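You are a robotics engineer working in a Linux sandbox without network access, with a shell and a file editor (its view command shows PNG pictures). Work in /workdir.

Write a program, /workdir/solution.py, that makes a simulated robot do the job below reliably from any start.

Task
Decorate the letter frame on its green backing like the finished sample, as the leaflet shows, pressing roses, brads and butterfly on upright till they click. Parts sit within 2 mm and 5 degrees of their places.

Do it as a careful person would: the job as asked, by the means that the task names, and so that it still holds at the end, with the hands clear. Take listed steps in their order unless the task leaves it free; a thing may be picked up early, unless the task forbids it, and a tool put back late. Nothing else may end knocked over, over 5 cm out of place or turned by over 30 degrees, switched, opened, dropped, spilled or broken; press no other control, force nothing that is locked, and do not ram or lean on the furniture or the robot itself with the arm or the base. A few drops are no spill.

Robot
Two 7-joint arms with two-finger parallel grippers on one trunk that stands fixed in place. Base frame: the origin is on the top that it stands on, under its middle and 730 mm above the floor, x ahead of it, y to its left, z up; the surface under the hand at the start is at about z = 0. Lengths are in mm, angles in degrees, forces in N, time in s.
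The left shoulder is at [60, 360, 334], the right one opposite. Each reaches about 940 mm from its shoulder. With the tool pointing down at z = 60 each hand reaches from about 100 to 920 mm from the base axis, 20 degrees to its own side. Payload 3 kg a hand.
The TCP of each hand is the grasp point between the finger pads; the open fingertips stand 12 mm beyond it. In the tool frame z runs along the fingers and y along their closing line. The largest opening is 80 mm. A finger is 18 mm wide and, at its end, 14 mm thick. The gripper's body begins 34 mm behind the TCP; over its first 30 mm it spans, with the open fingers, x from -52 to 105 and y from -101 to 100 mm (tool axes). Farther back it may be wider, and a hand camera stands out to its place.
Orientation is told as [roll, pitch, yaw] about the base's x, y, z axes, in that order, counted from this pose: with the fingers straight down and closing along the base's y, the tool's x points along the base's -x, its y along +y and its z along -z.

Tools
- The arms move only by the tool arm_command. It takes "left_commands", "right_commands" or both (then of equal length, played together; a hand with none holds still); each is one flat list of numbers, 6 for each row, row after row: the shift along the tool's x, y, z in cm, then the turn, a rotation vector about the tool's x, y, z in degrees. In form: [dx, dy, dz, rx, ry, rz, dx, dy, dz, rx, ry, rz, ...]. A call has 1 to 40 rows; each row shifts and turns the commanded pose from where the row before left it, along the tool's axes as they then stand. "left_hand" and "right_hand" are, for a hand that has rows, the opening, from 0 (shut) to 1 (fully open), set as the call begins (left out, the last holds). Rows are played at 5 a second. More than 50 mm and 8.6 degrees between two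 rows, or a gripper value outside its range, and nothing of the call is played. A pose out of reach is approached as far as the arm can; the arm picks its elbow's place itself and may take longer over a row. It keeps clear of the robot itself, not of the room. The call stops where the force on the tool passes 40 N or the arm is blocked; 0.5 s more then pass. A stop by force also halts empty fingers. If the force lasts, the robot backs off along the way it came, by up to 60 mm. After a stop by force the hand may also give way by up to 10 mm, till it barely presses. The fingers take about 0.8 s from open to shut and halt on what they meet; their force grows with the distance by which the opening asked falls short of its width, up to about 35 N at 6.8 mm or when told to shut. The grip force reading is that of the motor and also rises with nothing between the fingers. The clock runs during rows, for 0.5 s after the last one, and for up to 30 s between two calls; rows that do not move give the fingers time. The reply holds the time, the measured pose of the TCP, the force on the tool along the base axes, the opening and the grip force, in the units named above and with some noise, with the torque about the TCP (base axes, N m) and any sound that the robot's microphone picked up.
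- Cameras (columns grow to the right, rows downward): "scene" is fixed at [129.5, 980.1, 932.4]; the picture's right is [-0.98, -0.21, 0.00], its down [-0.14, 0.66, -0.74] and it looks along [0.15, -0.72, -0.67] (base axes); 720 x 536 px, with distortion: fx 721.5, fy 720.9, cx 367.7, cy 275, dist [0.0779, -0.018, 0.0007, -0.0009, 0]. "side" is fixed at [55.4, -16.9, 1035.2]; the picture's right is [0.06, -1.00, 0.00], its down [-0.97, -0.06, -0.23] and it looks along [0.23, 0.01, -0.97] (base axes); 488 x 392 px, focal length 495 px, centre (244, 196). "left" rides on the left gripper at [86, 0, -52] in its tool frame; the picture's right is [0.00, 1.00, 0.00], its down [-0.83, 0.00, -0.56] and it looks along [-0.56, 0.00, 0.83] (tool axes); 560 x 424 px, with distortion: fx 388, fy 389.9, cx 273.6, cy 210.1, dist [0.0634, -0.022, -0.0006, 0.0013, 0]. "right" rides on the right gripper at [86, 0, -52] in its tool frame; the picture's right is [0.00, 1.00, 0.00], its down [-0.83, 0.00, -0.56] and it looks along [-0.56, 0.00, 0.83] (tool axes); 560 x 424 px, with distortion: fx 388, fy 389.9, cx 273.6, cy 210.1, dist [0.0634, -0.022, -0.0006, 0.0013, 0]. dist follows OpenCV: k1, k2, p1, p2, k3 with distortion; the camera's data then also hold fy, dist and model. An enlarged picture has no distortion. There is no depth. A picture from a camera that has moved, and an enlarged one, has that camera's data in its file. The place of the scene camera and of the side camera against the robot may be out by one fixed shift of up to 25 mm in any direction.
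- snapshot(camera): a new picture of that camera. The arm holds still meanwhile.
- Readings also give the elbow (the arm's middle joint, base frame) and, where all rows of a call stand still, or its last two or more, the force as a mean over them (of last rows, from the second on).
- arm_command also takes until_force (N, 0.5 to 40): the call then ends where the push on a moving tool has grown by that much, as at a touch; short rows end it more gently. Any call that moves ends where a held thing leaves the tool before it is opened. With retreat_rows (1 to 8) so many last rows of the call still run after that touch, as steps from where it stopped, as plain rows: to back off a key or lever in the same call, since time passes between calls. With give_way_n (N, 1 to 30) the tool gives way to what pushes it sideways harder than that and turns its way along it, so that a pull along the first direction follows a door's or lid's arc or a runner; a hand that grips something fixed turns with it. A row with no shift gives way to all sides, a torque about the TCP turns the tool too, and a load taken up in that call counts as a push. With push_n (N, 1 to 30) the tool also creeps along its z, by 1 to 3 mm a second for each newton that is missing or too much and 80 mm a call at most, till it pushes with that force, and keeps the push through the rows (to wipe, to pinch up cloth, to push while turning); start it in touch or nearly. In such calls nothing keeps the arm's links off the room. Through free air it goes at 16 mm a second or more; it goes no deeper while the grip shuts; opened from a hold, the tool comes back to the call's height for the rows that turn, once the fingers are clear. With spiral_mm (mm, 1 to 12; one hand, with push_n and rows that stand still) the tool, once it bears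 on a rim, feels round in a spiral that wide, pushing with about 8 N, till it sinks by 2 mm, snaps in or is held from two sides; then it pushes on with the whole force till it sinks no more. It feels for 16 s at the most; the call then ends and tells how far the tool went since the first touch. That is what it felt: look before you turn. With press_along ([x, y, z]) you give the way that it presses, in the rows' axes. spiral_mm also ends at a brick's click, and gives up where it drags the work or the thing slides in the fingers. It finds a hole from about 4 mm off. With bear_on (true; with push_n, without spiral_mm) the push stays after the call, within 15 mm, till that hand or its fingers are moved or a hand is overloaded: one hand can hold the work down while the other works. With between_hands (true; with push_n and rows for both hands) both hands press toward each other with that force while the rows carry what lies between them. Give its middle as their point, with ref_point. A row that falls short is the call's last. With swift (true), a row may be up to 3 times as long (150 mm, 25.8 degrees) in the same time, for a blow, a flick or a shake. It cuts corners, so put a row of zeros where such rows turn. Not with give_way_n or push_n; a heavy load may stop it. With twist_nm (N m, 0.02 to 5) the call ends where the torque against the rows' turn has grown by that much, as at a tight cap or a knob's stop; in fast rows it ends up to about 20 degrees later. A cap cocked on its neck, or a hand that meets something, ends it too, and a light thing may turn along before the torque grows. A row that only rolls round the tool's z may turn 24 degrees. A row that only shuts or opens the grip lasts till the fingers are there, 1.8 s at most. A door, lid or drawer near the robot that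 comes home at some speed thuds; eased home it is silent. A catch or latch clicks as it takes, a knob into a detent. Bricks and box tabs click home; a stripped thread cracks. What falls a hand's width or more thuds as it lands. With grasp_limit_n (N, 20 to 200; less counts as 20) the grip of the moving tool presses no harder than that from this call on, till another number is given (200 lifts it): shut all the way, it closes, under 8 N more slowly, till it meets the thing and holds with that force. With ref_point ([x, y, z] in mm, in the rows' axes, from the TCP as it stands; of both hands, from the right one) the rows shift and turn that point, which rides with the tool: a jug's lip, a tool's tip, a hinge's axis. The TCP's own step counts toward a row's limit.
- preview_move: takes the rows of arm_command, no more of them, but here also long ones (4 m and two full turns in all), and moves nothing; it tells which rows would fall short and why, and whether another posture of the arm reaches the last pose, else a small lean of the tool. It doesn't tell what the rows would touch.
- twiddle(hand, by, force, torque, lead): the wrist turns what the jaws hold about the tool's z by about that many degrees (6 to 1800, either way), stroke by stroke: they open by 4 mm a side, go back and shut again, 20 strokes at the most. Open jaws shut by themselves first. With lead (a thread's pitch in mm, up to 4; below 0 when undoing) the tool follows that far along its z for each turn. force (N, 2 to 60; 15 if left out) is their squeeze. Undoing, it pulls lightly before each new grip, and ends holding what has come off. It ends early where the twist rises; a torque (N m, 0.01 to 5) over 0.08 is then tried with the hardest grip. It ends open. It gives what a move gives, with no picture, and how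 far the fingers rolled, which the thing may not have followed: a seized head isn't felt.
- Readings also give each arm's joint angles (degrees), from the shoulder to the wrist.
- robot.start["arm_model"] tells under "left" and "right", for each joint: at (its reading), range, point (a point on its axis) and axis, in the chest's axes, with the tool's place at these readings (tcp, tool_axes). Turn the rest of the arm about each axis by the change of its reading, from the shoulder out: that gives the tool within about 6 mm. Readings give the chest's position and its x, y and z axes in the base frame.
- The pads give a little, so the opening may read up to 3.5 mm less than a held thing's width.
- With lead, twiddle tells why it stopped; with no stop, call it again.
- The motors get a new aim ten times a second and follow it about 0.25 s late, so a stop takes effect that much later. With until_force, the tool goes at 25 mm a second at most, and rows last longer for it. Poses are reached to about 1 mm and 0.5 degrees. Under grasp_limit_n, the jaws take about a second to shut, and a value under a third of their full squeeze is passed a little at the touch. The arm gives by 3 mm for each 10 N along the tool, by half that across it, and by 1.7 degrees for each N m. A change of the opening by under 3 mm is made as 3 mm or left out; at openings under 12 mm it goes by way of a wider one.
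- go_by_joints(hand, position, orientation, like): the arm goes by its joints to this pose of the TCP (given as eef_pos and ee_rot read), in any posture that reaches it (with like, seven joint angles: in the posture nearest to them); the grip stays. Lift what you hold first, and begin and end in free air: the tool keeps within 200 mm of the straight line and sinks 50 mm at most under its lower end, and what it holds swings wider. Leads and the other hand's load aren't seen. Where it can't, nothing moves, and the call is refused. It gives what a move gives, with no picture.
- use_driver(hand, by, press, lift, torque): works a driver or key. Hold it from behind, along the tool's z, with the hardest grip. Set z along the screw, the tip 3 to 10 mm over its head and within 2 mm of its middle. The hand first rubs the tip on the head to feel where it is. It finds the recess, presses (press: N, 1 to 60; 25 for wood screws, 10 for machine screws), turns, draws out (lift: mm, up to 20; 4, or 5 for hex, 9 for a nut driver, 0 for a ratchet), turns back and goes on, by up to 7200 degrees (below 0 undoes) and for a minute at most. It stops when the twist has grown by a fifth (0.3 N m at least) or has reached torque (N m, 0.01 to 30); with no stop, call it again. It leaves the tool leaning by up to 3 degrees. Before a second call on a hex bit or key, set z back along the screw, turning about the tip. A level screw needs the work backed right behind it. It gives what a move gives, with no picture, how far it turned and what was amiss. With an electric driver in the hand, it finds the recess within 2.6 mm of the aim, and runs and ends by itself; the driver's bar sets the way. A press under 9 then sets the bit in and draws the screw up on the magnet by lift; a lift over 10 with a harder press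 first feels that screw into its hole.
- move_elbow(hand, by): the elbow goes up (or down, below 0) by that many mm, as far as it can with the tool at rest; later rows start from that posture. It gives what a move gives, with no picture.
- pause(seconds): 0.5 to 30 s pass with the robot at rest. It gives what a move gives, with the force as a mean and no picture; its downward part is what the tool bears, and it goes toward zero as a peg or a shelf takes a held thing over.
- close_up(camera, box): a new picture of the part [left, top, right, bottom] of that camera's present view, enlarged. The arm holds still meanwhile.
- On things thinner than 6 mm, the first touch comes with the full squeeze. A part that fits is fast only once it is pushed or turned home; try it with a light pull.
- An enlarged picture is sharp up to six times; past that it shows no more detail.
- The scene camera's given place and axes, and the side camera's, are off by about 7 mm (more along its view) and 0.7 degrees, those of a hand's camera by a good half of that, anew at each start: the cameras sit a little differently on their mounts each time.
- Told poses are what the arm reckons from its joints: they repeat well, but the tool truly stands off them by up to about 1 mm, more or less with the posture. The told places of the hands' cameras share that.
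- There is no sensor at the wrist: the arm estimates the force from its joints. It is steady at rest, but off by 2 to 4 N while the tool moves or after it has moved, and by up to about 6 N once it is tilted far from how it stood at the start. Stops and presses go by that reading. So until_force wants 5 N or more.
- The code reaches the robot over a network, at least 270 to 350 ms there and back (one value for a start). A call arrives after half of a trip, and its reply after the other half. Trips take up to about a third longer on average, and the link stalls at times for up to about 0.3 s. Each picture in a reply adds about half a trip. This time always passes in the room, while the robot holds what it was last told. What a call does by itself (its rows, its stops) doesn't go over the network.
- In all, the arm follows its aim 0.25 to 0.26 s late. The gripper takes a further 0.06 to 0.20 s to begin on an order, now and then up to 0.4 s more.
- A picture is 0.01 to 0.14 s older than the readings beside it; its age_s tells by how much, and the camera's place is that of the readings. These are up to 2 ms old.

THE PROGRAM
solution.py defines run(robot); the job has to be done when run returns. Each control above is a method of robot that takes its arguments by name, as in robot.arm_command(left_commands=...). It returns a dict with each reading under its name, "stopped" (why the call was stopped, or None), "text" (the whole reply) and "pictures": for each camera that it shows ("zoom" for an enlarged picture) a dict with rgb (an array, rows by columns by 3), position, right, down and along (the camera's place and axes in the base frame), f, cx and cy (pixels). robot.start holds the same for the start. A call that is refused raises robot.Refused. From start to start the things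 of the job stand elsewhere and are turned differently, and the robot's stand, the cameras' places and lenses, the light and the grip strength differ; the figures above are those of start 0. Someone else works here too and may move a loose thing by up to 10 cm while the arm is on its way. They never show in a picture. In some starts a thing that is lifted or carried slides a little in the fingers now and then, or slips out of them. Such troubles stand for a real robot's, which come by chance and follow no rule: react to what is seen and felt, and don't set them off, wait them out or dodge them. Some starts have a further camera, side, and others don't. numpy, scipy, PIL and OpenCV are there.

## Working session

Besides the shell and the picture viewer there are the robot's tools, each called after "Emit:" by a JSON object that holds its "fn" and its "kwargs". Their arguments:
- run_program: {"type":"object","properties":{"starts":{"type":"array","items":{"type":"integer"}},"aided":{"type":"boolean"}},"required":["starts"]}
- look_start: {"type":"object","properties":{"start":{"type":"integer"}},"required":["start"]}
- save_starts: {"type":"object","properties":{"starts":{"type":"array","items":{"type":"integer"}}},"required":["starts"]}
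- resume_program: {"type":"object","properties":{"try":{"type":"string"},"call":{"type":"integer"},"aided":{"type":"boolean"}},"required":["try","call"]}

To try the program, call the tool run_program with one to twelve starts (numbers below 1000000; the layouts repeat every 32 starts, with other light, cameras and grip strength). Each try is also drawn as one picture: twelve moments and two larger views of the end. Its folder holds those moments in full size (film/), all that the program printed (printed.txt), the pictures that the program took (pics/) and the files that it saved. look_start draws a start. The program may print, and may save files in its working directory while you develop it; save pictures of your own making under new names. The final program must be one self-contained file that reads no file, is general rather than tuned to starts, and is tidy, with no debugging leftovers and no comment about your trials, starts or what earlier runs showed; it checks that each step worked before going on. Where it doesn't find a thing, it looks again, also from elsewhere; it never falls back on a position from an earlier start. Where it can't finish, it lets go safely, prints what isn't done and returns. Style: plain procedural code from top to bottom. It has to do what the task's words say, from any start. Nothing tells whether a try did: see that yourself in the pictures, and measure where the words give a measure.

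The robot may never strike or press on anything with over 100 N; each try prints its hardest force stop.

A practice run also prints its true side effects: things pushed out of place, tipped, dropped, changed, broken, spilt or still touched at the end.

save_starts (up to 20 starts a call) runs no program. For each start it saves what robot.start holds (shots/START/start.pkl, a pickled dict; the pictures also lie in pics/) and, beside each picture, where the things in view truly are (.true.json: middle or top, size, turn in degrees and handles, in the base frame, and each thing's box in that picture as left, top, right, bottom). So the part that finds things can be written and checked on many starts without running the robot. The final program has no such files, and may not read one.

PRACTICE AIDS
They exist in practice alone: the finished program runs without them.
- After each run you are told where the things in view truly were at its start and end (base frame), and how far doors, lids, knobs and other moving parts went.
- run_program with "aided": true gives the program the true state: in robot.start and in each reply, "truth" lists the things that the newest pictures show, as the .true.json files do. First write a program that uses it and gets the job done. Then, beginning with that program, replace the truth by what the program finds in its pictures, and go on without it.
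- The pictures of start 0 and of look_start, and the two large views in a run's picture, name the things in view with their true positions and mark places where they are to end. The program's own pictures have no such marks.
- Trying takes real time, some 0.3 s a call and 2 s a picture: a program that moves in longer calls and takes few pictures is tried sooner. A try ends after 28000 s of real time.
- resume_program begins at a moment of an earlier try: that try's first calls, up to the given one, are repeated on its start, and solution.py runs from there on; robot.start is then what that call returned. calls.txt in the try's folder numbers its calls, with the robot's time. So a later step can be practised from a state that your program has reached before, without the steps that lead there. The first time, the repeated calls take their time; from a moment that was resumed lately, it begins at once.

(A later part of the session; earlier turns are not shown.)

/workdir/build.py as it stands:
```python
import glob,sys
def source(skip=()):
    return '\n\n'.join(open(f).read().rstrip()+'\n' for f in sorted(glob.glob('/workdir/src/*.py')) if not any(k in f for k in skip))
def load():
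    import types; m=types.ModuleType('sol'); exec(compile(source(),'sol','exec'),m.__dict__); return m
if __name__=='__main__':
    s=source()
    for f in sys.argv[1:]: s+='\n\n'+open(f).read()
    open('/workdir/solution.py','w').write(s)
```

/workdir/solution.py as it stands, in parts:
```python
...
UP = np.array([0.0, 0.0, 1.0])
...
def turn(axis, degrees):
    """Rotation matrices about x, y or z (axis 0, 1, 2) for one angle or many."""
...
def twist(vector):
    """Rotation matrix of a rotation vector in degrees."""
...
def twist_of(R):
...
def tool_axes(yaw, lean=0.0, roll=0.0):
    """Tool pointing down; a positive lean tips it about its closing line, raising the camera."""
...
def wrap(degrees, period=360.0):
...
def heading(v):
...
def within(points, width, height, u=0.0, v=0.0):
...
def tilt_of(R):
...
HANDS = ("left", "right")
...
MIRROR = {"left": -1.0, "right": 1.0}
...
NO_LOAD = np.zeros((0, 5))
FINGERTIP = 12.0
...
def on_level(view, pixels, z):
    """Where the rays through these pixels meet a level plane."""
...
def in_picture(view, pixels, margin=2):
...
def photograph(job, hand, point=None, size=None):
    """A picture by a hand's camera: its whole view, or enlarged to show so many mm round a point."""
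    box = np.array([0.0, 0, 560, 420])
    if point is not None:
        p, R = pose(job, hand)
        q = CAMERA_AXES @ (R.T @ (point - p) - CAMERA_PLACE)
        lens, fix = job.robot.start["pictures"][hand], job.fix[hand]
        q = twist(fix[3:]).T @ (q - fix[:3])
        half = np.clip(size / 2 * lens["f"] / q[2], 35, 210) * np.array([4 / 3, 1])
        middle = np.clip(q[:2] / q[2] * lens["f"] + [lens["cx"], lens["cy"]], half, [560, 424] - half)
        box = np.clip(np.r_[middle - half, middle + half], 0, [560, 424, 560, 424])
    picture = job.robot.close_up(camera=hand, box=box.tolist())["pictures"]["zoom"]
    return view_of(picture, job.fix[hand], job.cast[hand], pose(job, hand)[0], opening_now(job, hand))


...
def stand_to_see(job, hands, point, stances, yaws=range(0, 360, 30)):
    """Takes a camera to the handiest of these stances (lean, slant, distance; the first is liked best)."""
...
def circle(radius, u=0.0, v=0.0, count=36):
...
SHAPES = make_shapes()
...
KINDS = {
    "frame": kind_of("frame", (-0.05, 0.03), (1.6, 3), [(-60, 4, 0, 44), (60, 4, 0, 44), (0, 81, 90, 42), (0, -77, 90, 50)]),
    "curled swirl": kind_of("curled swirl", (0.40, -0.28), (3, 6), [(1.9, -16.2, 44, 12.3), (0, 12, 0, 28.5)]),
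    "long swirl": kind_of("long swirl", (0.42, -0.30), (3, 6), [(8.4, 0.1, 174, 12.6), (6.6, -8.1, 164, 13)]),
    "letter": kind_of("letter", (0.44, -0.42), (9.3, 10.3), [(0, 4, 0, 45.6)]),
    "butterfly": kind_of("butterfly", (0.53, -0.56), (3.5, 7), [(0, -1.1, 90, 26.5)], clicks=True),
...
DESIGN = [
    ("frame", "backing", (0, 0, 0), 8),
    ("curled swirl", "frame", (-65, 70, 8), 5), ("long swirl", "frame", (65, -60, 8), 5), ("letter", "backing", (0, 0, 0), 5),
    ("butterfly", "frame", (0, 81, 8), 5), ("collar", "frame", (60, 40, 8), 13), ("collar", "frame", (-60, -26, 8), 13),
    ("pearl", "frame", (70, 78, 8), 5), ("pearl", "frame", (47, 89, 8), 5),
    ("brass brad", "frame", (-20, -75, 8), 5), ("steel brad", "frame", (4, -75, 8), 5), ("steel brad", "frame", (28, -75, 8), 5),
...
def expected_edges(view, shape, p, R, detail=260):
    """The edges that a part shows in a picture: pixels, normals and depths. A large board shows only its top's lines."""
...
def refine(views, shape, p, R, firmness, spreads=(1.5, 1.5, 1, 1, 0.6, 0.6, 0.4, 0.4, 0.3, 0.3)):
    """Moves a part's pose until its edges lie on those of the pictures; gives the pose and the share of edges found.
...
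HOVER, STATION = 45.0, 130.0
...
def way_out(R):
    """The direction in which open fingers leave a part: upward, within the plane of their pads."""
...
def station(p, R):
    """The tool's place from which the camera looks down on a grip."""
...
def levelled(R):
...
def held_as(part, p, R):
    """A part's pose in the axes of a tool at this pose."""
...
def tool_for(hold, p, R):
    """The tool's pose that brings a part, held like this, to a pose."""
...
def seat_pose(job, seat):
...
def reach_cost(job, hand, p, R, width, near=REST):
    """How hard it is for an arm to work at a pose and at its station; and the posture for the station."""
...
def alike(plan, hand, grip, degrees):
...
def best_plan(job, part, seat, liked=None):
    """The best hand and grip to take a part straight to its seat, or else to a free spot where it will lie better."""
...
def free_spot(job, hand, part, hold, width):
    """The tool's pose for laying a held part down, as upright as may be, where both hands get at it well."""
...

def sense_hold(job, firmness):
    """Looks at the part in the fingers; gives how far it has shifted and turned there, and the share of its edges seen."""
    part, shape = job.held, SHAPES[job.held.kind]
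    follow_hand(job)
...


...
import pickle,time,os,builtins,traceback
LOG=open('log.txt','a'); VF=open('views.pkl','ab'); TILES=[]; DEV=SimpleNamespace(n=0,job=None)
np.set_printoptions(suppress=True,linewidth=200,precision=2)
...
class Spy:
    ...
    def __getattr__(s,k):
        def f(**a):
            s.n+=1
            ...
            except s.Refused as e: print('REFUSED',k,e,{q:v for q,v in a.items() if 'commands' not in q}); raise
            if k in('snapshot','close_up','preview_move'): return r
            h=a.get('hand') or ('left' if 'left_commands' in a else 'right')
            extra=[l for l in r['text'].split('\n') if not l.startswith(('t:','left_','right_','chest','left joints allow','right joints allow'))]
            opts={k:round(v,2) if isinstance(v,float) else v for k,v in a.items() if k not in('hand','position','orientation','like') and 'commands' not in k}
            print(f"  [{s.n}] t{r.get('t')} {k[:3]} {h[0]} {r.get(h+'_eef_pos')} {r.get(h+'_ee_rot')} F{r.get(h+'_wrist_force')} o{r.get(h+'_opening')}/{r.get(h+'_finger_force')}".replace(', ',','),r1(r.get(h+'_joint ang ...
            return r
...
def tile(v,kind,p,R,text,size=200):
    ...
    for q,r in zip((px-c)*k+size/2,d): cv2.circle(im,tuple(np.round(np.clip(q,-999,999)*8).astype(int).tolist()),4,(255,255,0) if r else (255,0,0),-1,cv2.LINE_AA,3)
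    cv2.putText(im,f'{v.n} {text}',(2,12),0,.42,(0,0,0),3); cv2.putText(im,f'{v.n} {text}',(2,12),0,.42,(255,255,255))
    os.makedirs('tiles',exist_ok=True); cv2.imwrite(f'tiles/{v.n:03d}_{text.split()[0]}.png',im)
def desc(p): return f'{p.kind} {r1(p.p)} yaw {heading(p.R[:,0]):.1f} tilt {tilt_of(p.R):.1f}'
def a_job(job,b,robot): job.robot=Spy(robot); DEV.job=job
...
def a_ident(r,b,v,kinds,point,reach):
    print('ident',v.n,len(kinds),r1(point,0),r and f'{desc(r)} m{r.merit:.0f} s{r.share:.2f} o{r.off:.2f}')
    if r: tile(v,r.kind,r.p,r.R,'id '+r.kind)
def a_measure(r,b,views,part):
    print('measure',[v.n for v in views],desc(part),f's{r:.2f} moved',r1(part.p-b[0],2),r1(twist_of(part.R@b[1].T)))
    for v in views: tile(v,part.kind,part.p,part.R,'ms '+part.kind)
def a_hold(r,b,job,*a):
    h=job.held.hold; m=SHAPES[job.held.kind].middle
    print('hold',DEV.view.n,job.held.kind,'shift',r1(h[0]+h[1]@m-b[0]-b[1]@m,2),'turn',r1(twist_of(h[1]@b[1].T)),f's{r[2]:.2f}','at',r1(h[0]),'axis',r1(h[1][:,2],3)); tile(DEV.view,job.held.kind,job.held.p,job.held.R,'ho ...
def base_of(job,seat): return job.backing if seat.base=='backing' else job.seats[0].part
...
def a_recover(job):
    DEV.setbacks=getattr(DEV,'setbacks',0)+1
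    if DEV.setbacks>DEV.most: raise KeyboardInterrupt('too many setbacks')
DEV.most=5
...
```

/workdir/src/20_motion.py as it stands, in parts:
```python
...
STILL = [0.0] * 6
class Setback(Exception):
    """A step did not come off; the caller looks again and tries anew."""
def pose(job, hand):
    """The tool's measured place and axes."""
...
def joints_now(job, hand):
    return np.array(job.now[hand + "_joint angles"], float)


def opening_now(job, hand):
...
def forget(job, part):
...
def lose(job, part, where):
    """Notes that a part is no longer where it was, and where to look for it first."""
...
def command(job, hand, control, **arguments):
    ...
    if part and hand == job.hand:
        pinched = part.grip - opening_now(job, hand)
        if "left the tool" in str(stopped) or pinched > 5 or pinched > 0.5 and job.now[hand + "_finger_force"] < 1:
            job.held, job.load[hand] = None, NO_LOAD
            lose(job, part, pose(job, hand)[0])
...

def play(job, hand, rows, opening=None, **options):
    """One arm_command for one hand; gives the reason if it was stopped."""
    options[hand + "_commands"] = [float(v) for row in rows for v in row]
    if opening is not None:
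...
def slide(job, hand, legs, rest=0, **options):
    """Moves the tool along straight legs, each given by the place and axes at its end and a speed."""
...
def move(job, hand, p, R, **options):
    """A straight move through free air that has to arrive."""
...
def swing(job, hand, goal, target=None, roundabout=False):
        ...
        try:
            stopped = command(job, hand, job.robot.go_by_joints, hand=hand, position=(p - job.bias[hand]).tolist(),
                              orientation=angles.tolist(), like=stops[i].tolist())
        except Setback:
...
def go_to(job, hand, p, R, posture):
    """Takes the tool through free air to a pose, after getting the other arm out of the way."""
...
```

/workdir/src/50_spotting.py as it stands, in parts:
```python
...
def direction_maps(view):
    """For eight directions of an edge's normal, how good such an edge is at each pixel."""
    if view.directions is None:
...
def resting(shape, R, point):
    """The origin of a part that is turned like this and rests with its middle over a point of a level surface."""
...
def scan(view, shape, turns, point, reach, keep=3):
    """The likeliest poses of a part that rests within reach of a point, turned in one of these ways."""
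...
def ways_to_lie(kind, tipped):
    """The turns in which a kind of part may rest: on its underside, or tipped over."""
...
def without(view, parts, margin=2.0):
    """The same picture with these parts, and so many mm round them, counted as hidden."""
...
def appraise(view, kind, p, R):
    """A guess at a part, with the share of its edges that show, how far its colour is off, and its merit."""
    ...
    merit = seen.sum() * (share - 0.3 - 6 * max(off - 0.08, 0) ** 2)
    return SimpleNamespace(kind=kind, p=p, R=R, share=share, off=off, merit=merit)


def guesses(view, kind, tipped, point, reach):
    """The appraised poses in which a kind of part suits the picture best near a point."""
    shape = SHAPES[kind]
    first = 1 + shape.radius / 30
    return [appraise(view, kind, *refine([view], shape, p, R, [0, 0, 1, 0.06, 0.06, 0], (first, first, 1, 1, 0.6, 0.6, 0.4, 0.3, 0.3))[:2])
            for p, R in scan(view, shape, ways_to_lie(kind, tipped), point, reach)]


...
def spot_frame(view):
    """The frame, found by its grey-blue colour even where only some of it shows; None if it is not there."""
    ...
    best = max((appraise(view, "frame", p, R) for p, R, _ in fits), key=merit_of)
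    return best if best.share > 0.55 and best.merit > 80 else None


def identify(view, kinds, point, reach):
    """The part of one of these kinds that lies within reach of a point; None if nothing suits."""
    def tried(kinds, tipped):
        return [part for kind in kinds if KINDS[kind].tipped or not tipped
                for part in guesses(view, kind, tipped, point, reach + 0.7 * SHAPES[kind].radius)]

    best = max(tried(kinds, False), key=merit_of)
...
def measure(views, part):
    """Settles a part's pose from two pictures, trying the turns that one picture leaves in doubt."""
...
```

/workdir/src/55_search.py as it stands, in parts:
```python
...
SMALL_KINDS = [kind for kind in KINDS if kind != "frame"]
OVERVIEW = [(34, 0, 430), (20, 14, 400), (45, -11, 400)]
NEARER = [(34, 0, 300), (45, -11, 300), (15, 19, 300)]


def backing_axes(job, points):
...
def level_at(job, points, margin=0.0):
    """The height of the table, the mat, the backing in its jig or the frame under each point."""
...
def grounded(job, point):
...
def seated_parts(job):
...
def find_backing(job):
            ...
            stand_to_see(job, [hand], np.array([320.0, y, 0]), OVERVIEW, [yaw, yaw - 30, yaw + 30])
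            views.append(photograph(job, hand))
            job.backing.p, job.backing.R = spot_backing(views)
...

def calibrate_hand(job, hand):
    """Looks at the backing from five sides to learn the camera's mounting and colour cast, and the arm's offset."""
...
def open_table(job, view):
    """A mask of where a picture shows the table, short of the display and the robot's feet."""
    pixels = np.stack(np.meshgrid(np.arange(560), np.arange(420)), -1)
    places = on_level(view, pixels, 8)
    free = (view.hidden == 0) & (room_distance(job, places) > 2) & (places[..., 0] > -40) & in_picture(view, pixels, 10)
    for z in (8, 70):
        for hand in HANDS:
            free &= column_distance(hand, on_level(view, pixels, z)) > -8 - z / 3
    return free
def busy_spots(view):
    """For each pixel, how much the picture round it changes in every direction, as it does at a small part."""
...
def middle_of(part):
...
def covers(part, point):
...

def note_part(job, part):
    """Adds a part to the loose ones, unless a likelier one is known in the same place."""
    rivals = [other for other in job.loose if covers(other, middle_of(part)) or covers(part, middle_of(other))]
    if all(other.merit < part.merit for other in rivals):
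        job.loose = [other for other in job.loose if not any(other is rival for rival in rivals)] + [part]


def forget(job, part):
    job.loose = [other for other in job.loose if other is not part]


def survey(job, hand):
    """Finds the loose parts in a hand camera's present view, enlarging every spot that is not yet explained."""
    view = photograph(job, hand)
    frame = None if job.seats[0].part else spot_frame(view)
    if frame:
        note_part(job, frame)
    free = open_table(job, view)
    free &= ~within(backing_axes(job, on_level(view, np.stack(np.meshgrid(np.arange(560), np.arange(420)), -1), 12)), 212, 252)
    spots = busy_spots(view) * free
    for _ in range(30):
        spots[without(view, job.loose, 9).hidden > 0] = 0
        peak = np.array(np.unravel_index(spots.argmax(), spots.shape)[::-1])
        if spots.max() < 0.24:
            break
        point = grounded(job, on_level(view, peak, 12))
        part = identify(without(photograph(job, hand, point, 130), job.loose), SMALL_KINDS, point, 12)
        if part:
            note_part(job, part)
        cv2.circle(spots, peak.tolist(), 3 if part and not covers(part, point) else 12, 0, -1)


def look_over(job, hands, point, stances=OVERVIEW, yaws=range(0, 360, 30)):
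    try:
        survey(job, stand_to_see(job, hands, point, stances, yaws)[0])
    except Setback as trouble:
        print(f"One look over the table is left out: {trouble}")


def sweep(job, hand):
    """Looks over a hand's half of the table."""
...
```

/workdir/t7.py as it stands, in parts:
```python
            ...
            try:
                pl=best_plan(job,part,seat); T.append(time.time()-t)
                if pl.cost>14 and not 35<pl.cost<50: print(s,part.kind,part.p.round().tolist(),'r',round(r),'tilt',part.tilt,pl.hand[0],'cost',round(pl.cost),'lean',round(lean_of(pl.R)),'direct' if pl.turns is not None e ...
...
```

```bash
cd /workdir; python3 - <<'EOF'
def sub(f,a,b,n=1):
    s=open(f).read(); assert s.count(a)>=1,(f,a); open(f,'w').write(s.replace(a,b) if n==0 else s.replace(a,b,n))
f='src/20_motion.py'
sub(f,'''        pinched = part.grip - opening_now(job, hand)
        if "left the tool" in str(stopped) or pinched > 5 or pinched > 0.5 and job.now[hand + "_finger_force"] < 1:
''','''        opening, squeeze = opening_now(job, hand), job.now[hand + "_finger_force"]
        if "left the tool" in str(stopped) or opening < 4 or opening < part.grip - 0.5 and squeeze < 1:
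''')
f='src/50_spotting.py'
sub(f,'''def guesses(view, kind, tipped, point, reach):
    """The appraised poses in which a kind of part suits the picture best near a point."""
    shape = SHAPES[kind]
    first = 1 + shape.radius / 30
    return [appraise(view, kind, *refine([view], shape, p, R, [0, 0, 1, 0.06, 0.06, 0], (first, first, 1, 1, 0.6, 0.6, 0.4, 0.3, 0.3))[:2])
            for p, R in scan(view, shape, ways_to_lie(kind, tipped), point, reach)]
''','''def guess_near(view, kind, p, R):
    """The appraised pose in which a kind of part suits the picture best, starting from a rough one."""
    first = 1 + SHAPES[kind].radius / 30
    p, R, _ = refine([view], SHAPES[kind], p, R, [0, 0, 1, 0.06, 0.06, 0], (first, first, 1, 1, 0.6, 0.6, 0.4, 0.3, 0.3))
    return appraise(view, kind, p, R)
''')
sub(f,'''        return [part for kind in kinds if KINDS[kind].tipped or not tipped
                for part in guesses(view, kind, tipped, point, reach + 0.7 * SHAPES[kind].radius)]
''','''        return [guess_near(view, kind, p, R) for kind in kinds if KINDS[kind].tipped or not tipped
                for p, R in scan(view, SHAPES[kind], ways_to_lie(kind, tipped), point, reach + 0.7 * SHAPES[kind].radius)]
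''')
sub(f,'return best if best.share > 0.55 and best.merit > 80 else None','return best if best.share > 0.55 and best.off < 0.2 and best.merit > 80 else None')
sub(f,'return SimpleNamespace(kind=kind, p=p, R=R, share=share, off=off, merit=merit)','return SimpleNamespace(kind=kind, p=p, R=R, share=share, off=off, merit=merit)')
f='src/55_search.py'
s=open(f).read()
i=s.index('def note_part'); 
s=s[:i]+'''def note_part(job, part):
    """Adds a part to the loose ones, unless a likelier one is known in the same place."""
    if any(norm(middle_of(other) - middle_of(part)) < 7 for other in seated_parts(job)[1:]):
        return
    rivals = [other for other in job.loose
              if other.kind == part.kind == "frame" or covers(other, middle_of(part)) or covers(part, middle_of(other))]
    if all(other.merit < part.merit for other in rivals):
        for rival in rivals:
            forget(job, rival)
        job.loose.append(part)


def on_work(job, points):
    return within(backing_axes(job, points), 212, 252)


def loose_of(job, kind):
    return [part for part in job.loose if part.kind == kind]


def shortage(job, kind):
    """How many more parts of a kind are needed than are known."""
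    return sum(seat.kind == kind and not seat.part for seat in job.seats) - len(loose_of(job, kind))


def survey(job, hand, wanted):
    """Finds the loose parts in a hand camera's present view, enlarging every spot that is not yet explained.

    If one kind is wanted, the work is searched too, and the search ends with the first part of that kind.
    """
    view = photograph(job, hand)
    known = len(loose_of(job, wanted))
    frame = None if job.seats[0].part else spot_frame(view)
    if frame and within(backing_axes(job, frame.p), 1000, 560):
        note_part(job, frame)
    places = on_level(view, PIXELS, 12)
    spots = busy_spots(view) * open_table(job, view)
    spots *= spots > 0.24
    if wanted:
        spots *= (without(view, seated_parts(job)[1:], 3).hidden == 0) / (1 + norm(places - job.lost_at, axis=2) / 150)
    else:
        spots *= ~on_work(job, places)
    for _ in range(30):
        spots[without(view, job.loose, 9).hidden > 0] = 0
        if spots.max() == 0 or len(loose_of(job, wanted)) > known:
            return
        peak = np.array(np.unravel_index(spots.argmax(), spots.shape)[::-1])
        point = grounded(job, on_level(view, peak, 12))
        point = grounded(job, on_level(view, peak, point[2] + 6))
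        kinds = [wanted] if wanted in SMALL_KINDS and on_work(job, point) else SMALL_KINDS
        part = identify(without(photograph(job, hand, point, 130), job.loose), kinds, point, 12)
        if part and (part.share > 0.52 or not on_work(job, point)):
            note_part(job, part)
        cv2.circle(spots, peak.tolist(), 3 if part and not covers(part, point) else 12, 0, -1)


def look_over(job, hands, point, stances, yaws, wanted=None):
    try:
        survey(job, stand_to_see(job, hands, point, stances, yaws)[0], wanted)
    except Setback as trouble:
        print(f"One look over the table is left out: {trouble}")


def sweep(job, hand):
    """Looks over a hand's half of the table."""
    for side in (345, 115):
        point = np.array([300.0, job.backing.p[1] - MIRROR[hand] * side, 0])
        look_over(job, [hand], point, OVERVIEW, MIRROR[hand] * np.array([90, 75, 105, -90]))


def loose_part(job, kind):
    """The loose part of a kind to take next.

    It first looks for one that was just lost; if then none is known, at the parts that may have been mistaken, and all over.
    """
    def look(point, stances):
        look_over(job, job.calibrated, point, stances, job.random.integers(0, 360, 8), kind)

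    if job.lost_at is not None:
        for stances in (OVERVIEW, NEARER):
            if shortage(job, kind) > 0:
                look(job.lost_at, stances)
    doubtful = sorted((part for part in job.loose if shortage(job, part.kind) < 0), key=merit_of)
    for part in doubtful[:6]:
        if not loose_of(job, kind):
            lose(job, part, part.p)
            look(job.lost_at, NEARER)
    places = [np.array([x, job.backing.p[1] + y, 0]) for x in (170, 420) for y in (-450, -220, 0, 220, 450)]
    for place in sorted(places, key=lambda place: place[0] if job.lost_at is None else norm(place - job.lost_at)):
        if not loose_of(job, kind):
            job.lost_at = place
            look(place, NEARER)
    job.lost_at = None
    return max(loose_of(job, kind), key=lambda part: (on_work(job, part.p), part.merit), default=None)


def carry_work(job, base, p, R):
    """Gives the backing or the frame a new pose, and takes the rest of the work along."""
    origin, turned = base.p, R @ base.R.T
    for part in [job.backing] + seated_parts(job):
        part.p, part.R = p + turned @ (part.p - origin), turned @ part.R


def fit_board(job, board, views, reach):
    """The pose of the backing or the frame in these pictures, past whatever sits on it; and the share of its edges seen."""
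    views = [without(view, [part for part in seated_parts(job) if part is not board]) for view in views]
    return refine(views, SHAPES[board.kind], board.p, board.R, [0.3, 0.3, 0.3, 50, 50, 0.3], (reach, reach, 1.5, 1, 1, 0.6, 0.4, 0.4))


def locate_work(job, views, reach):
    """Measures the work anew, as the arm now stands; tells whether it shows where it should."""
    base = job.seats[0].part or job.backing
    p, R, share = fit_board(job, base, views, reach)
    if share > 0.35:
        carry_work(job, base, p, R)
    return share > 0.35


def find_work(job):
    """Finds the work anew from above, in case it has been shifted."""
    hand = stand_to_see(job, job.calibrated, job.backing.p, OVERVIEW)[0]
    view = photograph(job, hand)
    frame = spot_frame(without(view, job.loose)) if job.seats[0].part else None
    if frame:
        carry_work(job, job.seats[0].part, np.r_[frame.p[:2], 14.0], turn(2, heading(frame.R[:, 0])))
    locate_work(job, [view], 4)
'''
s=s.replace('''    pixels = np.stack(np.meshgrid(np.arange(560), np.arange(420)), -1)
    places = on_level(view, pixels, 8)
''','''    places = on_level(view, PIXELS, 8)
''').replace('in_picture(view, pixels, 10)','in_picture(view, PIXELS, 10)').replace('on_level(view, pixels, z)) > -8','on_level(view, PIXELS, z)) > -8')
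s=s.replace('''(15, 19, 300)]
''','''(15, 19, 300)]
PIXELS = np.stack(np.meshgrid(np.arange(560), np.arange(420)), -1)
''')
open(f,'w').write(s)
EOF
cat > src/70_handling.py <<'EOF'
# ---------------------------------------------------------------- picking up and laying down

TOUCH = 8.0
GRIP_FORCE = 25.0
COLLAR_SQUEEZE = 5.0
FIRM_HOLD = [3, 3, 6, 1.5, 1.5, 0.01]
LOOSE_HOLD = [0.7, 0.7, 0.7, 0.05, 0.05, 0.01]


def look_at(job, hand, part):
    """An enlarged picture of a part, in which the others count as hidden unless they lie lower on the work."""
    others = [other for other in job.loose if other is not part] + [
        other for other in seated_parts(job)[1:] if other is not part and other.p[2] > part.p[2] - 4]
    return without(photograph(job, hand, middle_of(part), 2.4 * SHAPES[part.kind].radius + 30), others, 1.0)


def recognise(job, part, view):
    """Finds a part anew near its known place, in a picture from above."""
    point = grounded(job, middle_of(part))
    seen = spot_frame(view) if part.kind == "frame" else identify(view, [part.kind], point, 8)
    unmoved = guess_near(view, part.kind, part.p, part.R)
    if unmoved.share > 0.5 and unmoved.merit > (seen.merit if seen else 13):
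        seen = unmoved
    if part.kind != "frame" and (not seen or seen.share < 0.6 or seen.off > 0.18):
        seen = max([guess for guess in (seen, identify(view, SMALL_KINDS, point, 8)) if guess], key=merit_of, default=None)
    if not seen or seen.kind != part.kind:
        lose(job, part, part.p)
        if seen:
            note_part(job, seen)
        raise Setback(f"the {part.kind} is not where it was seen")
    part.p, part.R = seen.p, seen.R


def settle(job, views, part):
    """Takes a part to lie flat where it nearly does so, wholly on the mat or wholly on the table."""
    shape = SHAPES[part.kind]
    points = shape.cloud @ part.R.T + part.p
    levels = np.r_[level_at(job, points, 2), level_at(job, points, -2)]
    if np.ptp(levels) == 0 and levels[0] < 10 and tilt_of(part.R) < (13 if KINDS[part.kind].waist else 6):
        R = levelled(part.R)
        p = resting(shape, R, np.r_[middle_of(part)[:2], levels[0]])
        part.p, part.R, _ = refine(views, shape, p, R, [0, 0, 1.2, 50, 50, 0], (1, 0.6, 0.6, 0.4, 0.3, 0.3))


def rise(job, hand):
    """Takes a hand that is low down back up to where it can swing freely."""
    p, R = pose(job, hand)
    legs = []
    if p[2] < 62:
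        p = p + 25 * (UP if job.held else way_out(R))
        legs.append((p, R, 60))
    if p[2] < 125:
        legs.append((p + way_out(R) * (145 - p[2]) / way_out(R)[2] - 15 * R[:, 0], R, 150))
        slide(job, hand, legs, 1)


def approach(job, part, seat):
    """Brings a hand over a part, measures how it lies, and gives the plan for gripping it."""
    plan = best_plan(job, part, seat)
    for _ in range(4):
        hand, job.trying = plan.hand, plan
        go_to(job, hand, station(plan.p, plan.R), plan.R, plan.posture)
        views = [look_at(job, hand, part)]
        recognise(job, part, views[0])
        plan = best_plan(job, part, seat, plan)
        if alike(job.trying, plan.hand, plan, 25):
            move(job, hand, plan.p + HOVER * way_out(plan.R), plan.R, opening=plan.width + 9)
            views.append(look_at(job, hand, part))
            measure(views, part)
            if min(appraise(view, part.kind, part.p, part.R).share for view in views) < 0.3:
                lose(job, part, part.p)
                raise Setback(f"the {part.kind} does not show as it should")
            settle(job, views, part)
            plan, job.trying = best_plan(job, part, seat, plan), plan
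            if alike(job.trying, plan.hand, plan, 25):
                return plan
            rise(job, hand)
    raise Setback(f"there is no settled way to grip the {part.kind}")


def follow_hand(job):
    """Keeps the pose of the held part up to date."""
    p, R = pose(job, job.hand)
    job.held.p, job.held.R = p + R @ job.held.hold[0], R @ job.held.hold[1]


def load_balls(part):
    """Balls, in the tool's axes, that cover a held part."""
    shape = SHAPES[part.kind]
    cells = np.unique(np.rint(np.r_[shape.cloud, shape.top[:, :3]][:, :2] / 24), axis=0) * 24
    centres = np.c_[cells, np.full(len(cells), shape.middle[2])] @ part.hold[1].T + part.hold[0]
    return np.c_[np.full(len(cells), 7), centres, np.full(len(cells), 16)]


def sense_hold(job, firmness, share_before=0.0):
    """Looks at the part in the fingers and learns how it sits there; gives how far it has shifted and tipped.

    If it has moved or shows worse than before, it is looked for as having slid down or swung between the pads.
    """
    part, shape = job.held, SHAPES[job.held.kind]
    follow_hand(job)
    view = photograph(job, job.hand, middle_of(part), 2.2 * shape.radius + 20)
    tcp, axes = view.tool

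    def fit(firmness, drop=0, pitch=0):
        swung = twist(pitch * axes[:, 1])
        p, R, share = refine([view], shape, tcp + swung @ (part.p - tcp) - drop * UP, swung @ part.R, firmness)
        return SimpleNamespace(p=p, R=R, share=share, shift=norm(p + R @ shape.middle - middle_of(part)))

    best = fit(firmness)
    if best.share < max(share_before - 0.12, 0.4) or share_before and best.shift > 1:
        best = max([best] + [fit(LOOSE_HOLD, drop, pitch) for drop in (0, 3, 6) for pitch in (0, -14, 14)], key=lambda fit: fit.share)
    tipped = tilt_of(part.R.T @ best.R)
    if best.share > 0.3:
        part.p, part.R = best.p, best.R
    part.hold, part.share = held_as(part, tcp, axes), best.share
    return best.shift, tipped


def pick_up(job, part, plan):
    """Grips a part as planned, learns how it sits in the fingers, and lifts it."""
    hand, job.trying = plan.hand, plan
    legs = [(plan.p + HOVER * way_out(plan.R), plan.R, 25), (plan.p + 6 * way_out(plan.R), plan.R, 25), (plan.p, plan.R, 15)]
    touched = slide(job, hand, legs, opening=plan.width + 9, until_force=TOUCH)
    if norm(pose(job, hand)[0] - plan.p) > 3:
        raise Setback(f"the fingers did not get down to the {part.kind}")
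    if touched:
        slide(job, hand, [(pose(job, hand)[0] + 0.8 * UP, plan.R, 25)])
    if part.kind == "collar":
        play(job, hand, [STILL] * 3, plan.width - COLLAR_SQUEEZE)
    else:
        play(job, hand, [STILL] * 7, 0, grasp_limit_n=GRIP_FORCE)
    part.grip = opening_now(job, hand)
    part.width = part.grip + (COLLAR_SQUEEZE if part.kind == "collar" else 1.2)
    if part.width < 7.5 or job.now[hand + "_finger_force"] < 1 or plan.square and abs(part.width - plan.width) > 4.5:
        raise Setback(f"the fingers did not close on the {part.kind} as they should")
    p, R = pose(job, hand)
    part.p = part.p + R[:, 1] * ((p - plan.p) @ R[:, 1])
    job.held, part.hold = part, held_as(part, p, R)
    sense_hold(job, FIRM_HOLD if plan.square else LOOSE_HOLD)
    job.load[hand], job.trying = load_balls(part), None
    rise(job, hand)


def release(job):
    """Opens the fingers a little and draws them away from the part."""
    hand, part = job.hand, job.held
    follow_hand(job)
    job.held, job.load[hand] = None, NO_LOAD
    play(job, hand, [STILL] * 3, max(part.width + 5, opening_now(job, hand) + 5))
    draw_back(job, hand)


def draw_back(job, hand):
    """Draws the fingers straight out from a part, up to about the height of hovering."""
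    p, R = pose(job, hand)
    slide(job, hand, [(p + 24 * way_out(R), R, 40), (p + (HOVER + 5) * way_out(R), R, 130)], 1)
    job.aim[hand] = pose(job, hand)


def lay_down(job):
    """Lays the held part on a free spot of the mat, as upright as the grip allows."""
    hand, part = job.hand, job.held
    play(job, hand, [STILL])
    sense_hold(job, LOOSE_HOLD, part.share)
    p, R, posture = free_spot(job, hand, part, part.hold, part.width)
    go_to(job, hand, station(p, R), R, posture)
    move(job, hand, p + HOVER * UP, R)
    slide(job, hand, [(p + 10 * UP, R, 25), (p, R, 12)], until_force=TOUCH)
    release(job)
    rise(job, hand)
EOF
cat > src/80_seating.py <<'EOF'
# ---------------------------------------------------------------- setting parts on their pegs

PRESS_FORCE = 28.0


def look_past_load(job):
    follow_hand(job)
    return without(photograph(job, job.hand), [job.held], 3.0)


def misplacement(job, seat, part):
    """How far a part is from its seat: sideways, in height at its worst point, and in turn."""
    p, R = seat_pose(job, seat)
    cloud = SHAPES[part.kind].cloud
    heights = (cloud @ part.R.T + part.p - p)[:, 2] - cloud[:, 2]
    return norm((middle_of(part) - p)[:2]), abs(heights).max(), abs(wrap(heading(R.T @ part.R[:, 0]), KINDS[part.kind].period))


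def in_place(job, seat, part):
    aside, height, turned = misplacement(job, seat, part)
    return aside < 2.2 and height < 3.2 and turned < 4.2


def lower_onto_pegs(job, seat, p, R):
    """Lowers the held part onto its pegs, feels for them if it stands on top, and presses it home if it is to click."""
    hand, clicks = job.hand, KINDS[seat.kind].clicks
    slide(job, hand, [(p + (seat.rise + 4) * UP, R, 25), (p - 0.8 * UP, R, 10)], until_force=TOUCH)
    if pose(job, hand)[0][2] - p[2] > 3.3 and seat.kind != "collar":
        play(job, hand, [STILL] * 10, push_n=PRESS_FORCE if clicks else 9, spiral_mm=3.5)
    elif clicks and not job.clicked:
        play(job, hand, [STILL] * 15, push_n=PRESS_FORCE)


def inspect(job, hand, part):
    """Measures a part that was just let go, from close by and from above; gives the two pictures."""
    views = [look_at(job, hand, part)]
    rise(job, hand)
    views.append(look_at(job, hand, part))
    part.share = measure(views, part)
    return views


def mount(job, seat, turns):
    """Carries the held part to its seat, sets it on its pegs and looks how it sits."""
    hand, part = job.hand, job.held

    def goal():
        p, R = seat_pose(job, seat)
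        return tool_for(part.hold, p, R @ turns)

    p, R = goal()
    posture = reach_cost(job, hand, p, R, part.width, joints_now(job, hand))[1]
    if posture is None:
        raise Setback(f"the seat of the {part.kind} is out of reach with this grip")
    go_to(job, hand, station(p, R), R, posture)
    views = [look_past_load(job)]
    locate_work(job, views, 3)
    p, R = goal()
    move(job, hand, p + HOVER * UP, R)
    views.append(look_past_load(job))
    if not locate_work(job, views, 1.5) and part.kind != "frame":
        job.work_in_doubt = True
        raise Setback("the frame does not show where it should be")
    share = part.share
    shift, tipped = sense_hold(job, FIRM_HOLD, share)
    if shift > 3.5 or tipped > 7 or part.share < max(share - 0.25, 0.3):
        raise Setback(f"the {part.kind} has slid in the fingers")
    lower_onto_pegs(job, seat, *goal())
    release(job)
    views = inspect(job, hand, part)
    if part.kind == "frame":
        p, R, share = fit_board(job, job.backing, [without(view, [part]) for view in views], 1.5)
        if share > 0.5:
            job.backing.p, job.backing.R = p, R


def press_with_fingertips(job, part):
    """Presses a part that sits on its peg from above with the shut fingers, and looks how it then sits."""
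    hand, R = job.hand, tool_axes(heading(-pose(job, job.hand)[1][:, 0]))
    p = part.p + (SHAPES[part.kind].cloud[:, 2].max() + FINGERTIP) * UP
    move(job, hand, p + 30 * UP, R, opening=0)
    slide(job, hand, [(p + 5 * UP, R, 25), (p - 6 * UP, R, 10)], until_force=TOUCH)
    play(job, hand, [STILL] * 20, push_n=30)
    draw_back(job, hand)
    play(job, hand, [STILL] * 3, 50)
    inspect(job, hand, part)
EOF
cat > src/90_run.py <<'EOF'
# ---------------------------------------------------------------- the job

def new_job(robot):
    """All that the program knows and learns."""
    pictures = robot.start["pictures"]
    job = SimpleNamespace(
        robot=robot, now=robot.start, random=np.random.default_rng(0), hand="left", held=None, trying=None,
        fixed_cameras=[pictures[name]["position"] for name in ("scene", "side") if name in pictures],
        backing=SimpleNamespace(kind="backing", p=np.array([350.0, 110, 14]), R=turn(2, -90)),
        seats=[SimpleNamespace(kind=kind, base=base, place=np.array(place, float), rise=rise, part=None, detours=0, flaw=None)
               for kind, base, place, rise in DESIGN],
        loose=[], failures=[], calibrated=[], lost_at=None, clicked=False, work_in_doubt=False,
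        load={hand: NO_LOAD for hand in HANDS}, fix={hand: np.zeros(6) for hand in HANDS},
        cast={hand: np.zeros(2) for hand in HANDS}, bias={hand: np.zeros(3) for hand in HANDS})
    job.aim = {hand: pose(job, hand) for hand in HANDS}
    return job


def attempt(step, *arguments, tries=2):
    """Runs a step until it comes off, a few times at most; tells whether it did."""
    for _ in range(tries):
        try:
            step(*arguments)
            return True
        except Setback as trouble:
            print(f"Setback: {trouble}")
    return False


def free_hand(job):
    """Gets the working hand clear, and lays down what it still holds."""
    if not job.held and opening_now(job, job.hand) < 70:
        play(job, job.hand, [STILL] * 3, opening_now(job, job.hand) + 8)
    rise(job, job.hand)
    if job.held:
        lay_down(job)


def set_down_here(job):
    """Lowers the held part straight down till it touches, and lets go."""
    p, R = pose(job, job.hand)
    slide(job, job.hand, [(p - min(p[2] - 12, 190) * UP, R, 25)], until_force=TOUCH)
    release(job)
    rise(job, job.hand)


def recover(job):
    """After a setback: remembers the grip that failed, frees the hand, and finds the work again if need be."""
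    if job.trying:
        job.failures.append(job.trying)
        job.trying = None
    if not attempt(free_hand, job, tries=3) and job.held:
        attempt(set_down_here, job, tries=1)
    if job.work_in_doubt:
        job.work_in_doubt = not attempt(find_work, job)


def advance(job, seat, part):
    """Takes a loose part to its seat, or to a free spot where it will lie better; tells whether it now sits."""
    clicks, job.clicked = KINDS[seat.kind].clicks, False
    plan = approach(job, part, seat)
    if not in_place(job, seat, part):
        pick_up(job, part, plan)
        if plan.turns is None:
            seat.detours += 1
            lay_down(job)
            return False
        mount(job, seat, plan.turns)
    if clicks and not job.clicked and in_place(job, seat, part):
        press_with_fingertips(job, part)
    if not (clicks and job.clicked or part.share > 0.3 and in_place(job, seat, part)):
        raise Setback(f"the {part.kind} does not sit on its pegs")
    if clicks and not job.clicked:
        seat.flaw = "gave no click"
    elif misplacement(job, seat, part)[2] > 5:
        seat.flaw = "seems to sit turned"
    return True


def fill(job, seat):
    """Gets a part onto one seat, looking for it and trying anew as needed."""
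    for _ in range(12):
        part = loose_part(job, seat.kind)
        if not part:
            return
        try:
            if advance(job, seat, part):
                forget(job, part)
                seat.part, job.trying = part, None
                rise(job, job.hand)
                return
        except Setback as trouble:
            print(f"Setback: {trouble}")
            recover(job)


def can_take_part(job, seat):
    """Whether all that lies under a seat is there."""
    collars = [other for other in job.seats if other.kind == "collar" and norm(other.place + 8 * UP - seat.place) < 1]
    return seat is job.seats[0] or all(other.part for other in job.seats[:1] + collars)


def check_unfastened(job):
    """Looks whether the swirls and the letter, which only rest on their pegs, are still in place."""
    hand = stand_to_see(job, job.calibrated, job.backing.p, NEARER)[0]
    locate_work(job, [photograph(job, hand)], 3)
    for seat in job.seats[1:4]:
        if seat.part:
            view = look_at(job, hand, seat.part)
            p, R, share = refine([view], SHAPES[seat.kind], seat.part.p, seat.part.R, [0, 0, 3, 3, 3, 0])
            if share < 0.45 or not in_place(job, seat, SimpleNamespace(kind=seat.kind, p=p, R=R)):
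                job.loose.append(seat.part)
                seat.part = None


def run(robot):
    job = new_job(robot)
    if attempt(find_backing, job):
        for hand in HANDS:
            if attempt(calibrate_hand, job, hand):
                sweep(job, hand)
    if job.calibrated:
        for seat in job.seats:
            if can_take_part(job, seat):
                fill(job, seat)
        if job.seats[0].part and attempt(check_unfastened, job):
            for seat in job.seats[1:4]:
                if not seat.part:
                    fill(job, seat)
    for hand in HANDS:
        attempt(park, job, hand)
    flaws = [f"the {seat.kind} at {seat.place[:2].tolist()} {seat.flaw if seat.part else 'is missing'}"
             for seat in job.seats if seat.flaw or not seat.part]
    print("Not done: " + "; ".join(flaws) if flaws else "All parts are in place.")
EOF
cat > dev_head.py <<'EOF'
import pickle,time,os,builtins,traceback
LOG=open('log.txt','a'); VF=open('views.pkl','ab'); TILES=[]; DEV=SimpleNamespace(n=0,job=None,t0=time.time())
np.set_printoptions(suppress=True,linewidth=200,precision=2)
def print(*a,**k): builtins.print(*a,**k,file=LOG,flush=True)
def r1(a,n=1): return str(np.round(np.asarray(a,float),n).tolist()).replace(' ','')
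class Spy:
    def __init__(s,r): s.r=r; s.start=r.start; s.n=0; s.Refused=r.Refused
    def __getattr__(s,k):
        def f(**a):
            s.n+=1
            try: r=getattr(s.r,k)(**a)
            except s.Refused as e: print('REFUSED',k,e,{q:v for q,v in a.items() if 'commands' not in q}); raise
            if k in('snapshot','close_up','preview_move'): return r
            h=a.get('hand') or ('left' if 'left_commands' in a else 'right')
            extra=[l for l in r['text'].split('\n') if not l.startswith(('t:','left_','right_','chest','left joints allow','right joints allow'))]
            opts={k:round(v,2) if isinstance(v,float) else v for k,v in a.items() if k not in('hand','position','orientation','like') and 'commands' not in k}
            print(f"  [{s.n}] t{r.get('t')} {k[:3]} {h[0]} {r.get(h+'_eef_pos')} {r.get(h+'_ee_rot')} F{r.get(h+'_wrist_force')} o{r.get(h+'_opening')}/{r.get(h+'_finger_force')}".replace(', ',','),r1(r.get(h+'_joint angles'),0).replace('.0','') if k[0]=='g' else '',opts or '',*extra,'STOP' if r['stopped'] else '')
            return r
        return f
def hook(name,after=None,before=None):
    f=globals()[name]
    def g(*a,**k):
        b=before(*a,**k) if before else None
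        r=f(*a,**k)
        if after: after(r,b,*a,**k)
        return r
    globals()[name]=g
def tile(v,kind,p,R,text,size=200):
    px,n,d=expected_edges(v,SHAPES[kind],p,R); c=(px.min(0)+px.max(0))/2; k=size/(np.ptp(px,axis=0).max()*1.3+6)
    if kind in('frame','backing'): c,k=np.array([280,210]),size/560
    im=cv2.warpAffine(np.ascontiguousarray(v.rgb[...,::-1]),np.array([[k,0,size/2-c[0]*k],[0,k,size/2-c[1]*k]]),(size,size),flags=cv2.INTER_CUBIC)
    im=np.uint8(np.clip(255*(im/max(np.percentile(im,98),1))**.85,0,255))
    for q,r in zip((px-c)*k+size/2,d): cv2.circle(im,tuple(np.round(np.clip(q,-999,999)*8).astype(int).tolist()),4,(255,255,0) if r else (255,0,0),-1,cv2.LINE_AA,3)
    cv2.putText(im,f'{v.n} {text}',(2,12),0,.42,(0,0,0),3); cv2.putText(im,f'{v.n} {text}',(2,12),0,.42,(255,255,255))
    os.makedirs('tiles',exist_ok=True); cv2.imwrite(f'tiles/{v.n:03d}_{text.split()[0]}.png',im)
def desc(p): return f'{p.kind} {r1(p.p)} yaw {heading(p.R[:,0]):.1f} tilt {tilt_of(p.R):.1f}'
def a_job(job,b,robot): job.robot=Spy(robot); DEV.job=job
def a_photo(v,b,job,hand,*a):
    DEV.n+=1; v.n=DEV.n; DEV.view=v
    pickle.dump(dict({k:x for k,x in vars(v).items() if k not in('tones','slopes','hidden','directions','rgb')},png=cv2.imencode('.png',v.rgb)[1],hand=hand,fix=job.fix[hand],call=job.robot.n,
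        parts=[(q.kind,q.p,q.R) for q in job.loose],seated=[(q.kind,q.p,q.R) for q in seated_parts(job)],backing=(job.backing.p,job.backing.R)),VF); VF.flush()
def a_ident(r,b,v,kinds,point,reach):
    print('ident',v.n,len(kinds),r1(point,0),r and f'{desc(r)} m{r.merit:.0f} s{r.share:.2f} o{r.off:.2f}')
    if r: tile(v,r.kind,r.p,r.R,'id '+r.kind)
def a_measure(r,b,views,part):
    print('measure',[v.n for v in views],desc(part),f's{r:.2f} moved',r1(part.p-b[0],2),r1(twist_of(part.R@b[1].T)))
    for v in views: tile(v,part.kind,part.p,part.R,'ms '+part.kind)
def a_settle(r,b,job,views,part):
    if part.p is not b[0]: print('settle',desc(part))
def a_hold(r,b,job,*a):
    h=job.held.hold; m=SHAPES[job.held.kind].middle
    print('hold',DEV.view.n,job.held.kind,'shift',r1(h[0]+h[1]@m-b[0]-b[1]@m,2),'turn',r1(twist_of(h[1]@b[1].T)),f's{job.held.share:.2f}','at',r1(h[0]),'axis',r1(h[1][:,2],3)); tile(DEV.view,job.held.kind,job.held.p,job.held.R,'hold')
def a_board(r,b,job,q,views,*a):
    print('base',[v.n for v in views],q.kind,r1(r[0],2),round(heading(r[1][:,0]),2),'moved',r1(r[0]-q.p,2),f's{r[2]:.2f}'); tile(views[-1],q.kind,r[0],r[1],'base')
def a_plan(p,b,job,part,seat,*a): print('plan',part.kind,p.hand,r1(p.p),'yaw',round(heading(-p.R[:,0])),'lean',round(np.degrees(np.arctan2(p.R[2,0],-p.R[2,2]))),'w',round(p.width,1),'cost',round(p.cost,1),'direct' if p.turns is not None else 'STAGE')
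def a_fill(r,b,job,seat):
    e=''
    if seat.part:
        p,R=seat_pose(job,seat); q=seat.part; e=f"{r1((q.p-p)@R,2)} yaw {wrap(heading(R.T@q.R[:,0]),KINDS[q.kind].period):.1f} tilt {tilt_of(q.R):.1f} {r1(misplacement(job,seat,q))} s{q.share:.2f} {seat.flaw or ''}"
    print('SEAT',seat.kind,r1(seat.place,0),'t',job.now['t'],'real',round(time.time()-DEV.t0),'cpu',round(time.process_time()),'call',job.robot.n,'OK' if seat.part else 'MISSING',e)
hook('new_job',a_job); hook('photograph',a_photo); hook('identify',a_ident)
hook('measure',a_measure,lambda v,p:(p.p,p.R)); hook('settle',a_settle,lambda j,v,p:(p.p,p.R)); hook('sense_hold',a_hold,lambda job,*a:job.held.hold)
hook('fit_board',a_board); hook('best_plan',a_plan); hook('fill',a_fill)
hook('lower_onto_pegs',None,lambda job,seat,p,R:print('goal',r1(p-job.bias[job.hand])))
hook('calibrate_hand',lambda r,b,job,h:print('CAL',h,job.fix[h],job.bias[h],job.cast[h],job.backing.p))
hook('sweep',lambda r,b,job,h:print('LOOSE',len(job.loose),[(p.kind,r1(p.p,0),round(tilt_of(p.R)),round(p.merit)) for p in job.loose]))
_run=run
def run(robot):
    try: _run(robot)
    except BaseException: print(traceback.format_exc()); builtins.print(traceback.format_exc()[-600:])
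def a_recover(job):
    DEV.setbacks=getattr(DEV,'setbacks',0)+1
    if DEV.setbacks>DEV.most or job.now['t']>DEV.longest: raise KeyboardInterrupt('too many setbacks')
DEV.most=10; DEV.longest=1500
hook('recover',None,a_recover)
EOF
python3 build.py dev_head.py; python3 -c "import ast;ast.parse(open('/workdir/solution.py').read())"; time python3 t7.py 0 8
```

```text
0 curled swirl [197.0, -359.0, 6.0] r 137 tilt 11 r cost 30 lean 54 stage
0 steel brad [160.0, 29.0, 0.0] r 342 tilt 0 l cost 20 lean 45 stage
0 teal rose [157.0, -256.0, 0.0] r 140 tilt 0 l cost 20 lean 45 stage
1 curled swirl [162.0, -424.0, 6.0] r 123 tilt 25 r cost 23 lean 54 stage
1 long swirl [425.0, -561.0, 6.0] r 418 tilt 9 r cost 19 lean 25 stage
1 teal rose [179.0, -348.0, 6.0] r 119 tilt 0 l cost 23 lean 54 stage
1 teal rose [162.0, -264.0, 8.0] r 138 tilt 64 l cost 28 lean 45 stage
2 long swirl [431.0, -461.0, 6.0] r 386 tilt 18 r cost 19 lean 0 direct
2 butterfly [217.0, 268.0, 0.0] r 181 tilt 1 l cost 19 lean 45 stage
2 collar [160.0, -84.0, 0.0] r 291 tilt 7 l cost 30 lean 25 stage
2 brass brad [159.0, 198.0, 0.0] r 187 tilt 0 r cost 16 lean 0 direct
2 teal rose [208.0, -452.0, 6.0] r 176 tilt 0 r cost 20 lean 45 stage
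3 long swirl [470.0, -372.0, 6.0] r 410 tilt 9 r cost 29 lean 0 stage
3 pink rose [221.0, -337.0, 6.0] r 162 tilt 0 l cost 19 lean 45 stage
3 cream rose [179.0, -274.0, 6.0] r 145 tilt 0 l cost 19 lean 45 stage
4 long swirl [463.0, -265.0, 6.0] r 413 tilt 9 r cost 24 lean 25 stage
4 butterfly [178.0, 252.0, 6.0] r 157 tilt 0 r cost 21 lean 54 stage
4 steel brad [159.0, 202.0, 0.0] r 183 tilt 0 l cost 19 lean 45 stage
4 steel brad [218.0, 465.0, 0.0] r 192 tilt 0 l cost 19 lean 45 stage
4 cream rose [312.0, -284.0, 4.0] r 262 tilt 38 l cost 19 lean 0 stage
5 butterfly [212.0, 346.0, 6.0] r 153 tilt 0 l cost 25 lean 54 stage
5 steel brad [163.0, -29.0, 6.0] r 343 tilt 40 l cost 28 lean 0 stage
5 teal rose [402.0, -386.0, 8.0] r 344 tilt 63 l cost 21 lean -22 stage
6 long swirl [428.0, -423.0, 6.0] r 374 tilt 0 r cost 18 lean 0 direct
6 butterfly [182.0, 254.0, 6.0] r 160 tilt 0 l cost 19 lean 54 stage
6 collar [227.0, -387.0, 6.0] r 170 tilt 0 l cost 19 lean 45 stage
6 teal rose [222.0, -305.0, 6.0] r 170 tilt 0 l cost 19 lean 45 stage
7 butterfly [180.0, 449.0, 6.0] r 151 tilt 0 l cost 20 lean 54 stage
7 pearl [511.  75.  15.] r 532 FAIL
7 steel brad [204.0, 293.0, 6.0] r 157 tilt 0 l cost 19 lean 54 stage
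7 steel brad [214.0, 189.0, 6.0] r 227 tilt 0 r cost 19 lean 25 stage
7 teal rose [158.0, -90.0, 8.0] r 284 tilt 62 l cost 23 lean 0 stage
7 pink rose [159.0, -273.0, 0.0] r 129 tilt 0 l cost 22 lean 54 stage
staged 33 time 0.29898655132984553 1.3039662837982178
real	0m39.021s
user	0m39.004s
sys	0m0.092s
```

```bash
cd /workdir; python3 - <<'EOF'
def sub(f,a,b,n=1):
    s=open(f).read(); assert s.count(a)>=1,(f,a); open(f,'w').write(s.replace(a,b) if n==0 else s.replace(a,b,n))
f='src/90_run.py'
sub(f,'''    clicks, job.clicked = KINDS[seat.kind].clicks, False
    plan = approach(job, part, seat)
    if not in_place(job, seat, part):
''','''    clicks = KINDS[seat.kind].clicks
    plan = approach(job, part, seat)
    if not in_place(job, seat, part) and not (job.clicked and misplacement(job, seat, part)[0] < 4):
''')
sub(f,'''    for _ in range(12):
''','''    job.clicked = False
    for _ in range(12):
''')
import json,cv2,numpy as np
for cam in ('scene','side','left'):
    try: T=json.load(open(f'shots/7/pics/000_{cam}.true.json'))
    except Exception as e: print(e); continue
    for t in T['things']:
        if 'pearl' in t['name']: print(cam,t)
im=cv2.imread('shots/7/pics/000_left.png'); im2=cv2.imread('shots/7/pics/000_scene.png')
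from montage import montage
cv2.imwrite('v/a.png',np.hstack([cv2.resize(im,(708,536)),im2]))
EOF
```

```text
scene {'name': 'pearl brad', 'centre': [512.0, 76.0, 8.0], 'size': [14.0, 14.0, 15.0], 'yaw': -160.0, 'tilt': 167, 'foot_top_z': [-2.0, 17.0], 'box': [285, 249, 291, 257]}
side {'name': 'pearl brad', 'centre': [512.0, 76.0, 8.0], 'size': [14.0, 14.0, 15.0], 'yaw': -160.0, 'tilt': 167, 'foot_top_z': [-2.0, 17.0]}
left {'name': 'pearl brad', 'centre': [512.0, 76.0, 8.0], 'size': [14.0, 14.0, 15.0], 'yaw': -160.0, 'tilt': 167, 'foot_top_z': [-2.0, 17.0], 'box': [45, 42, 69, 62]}
```

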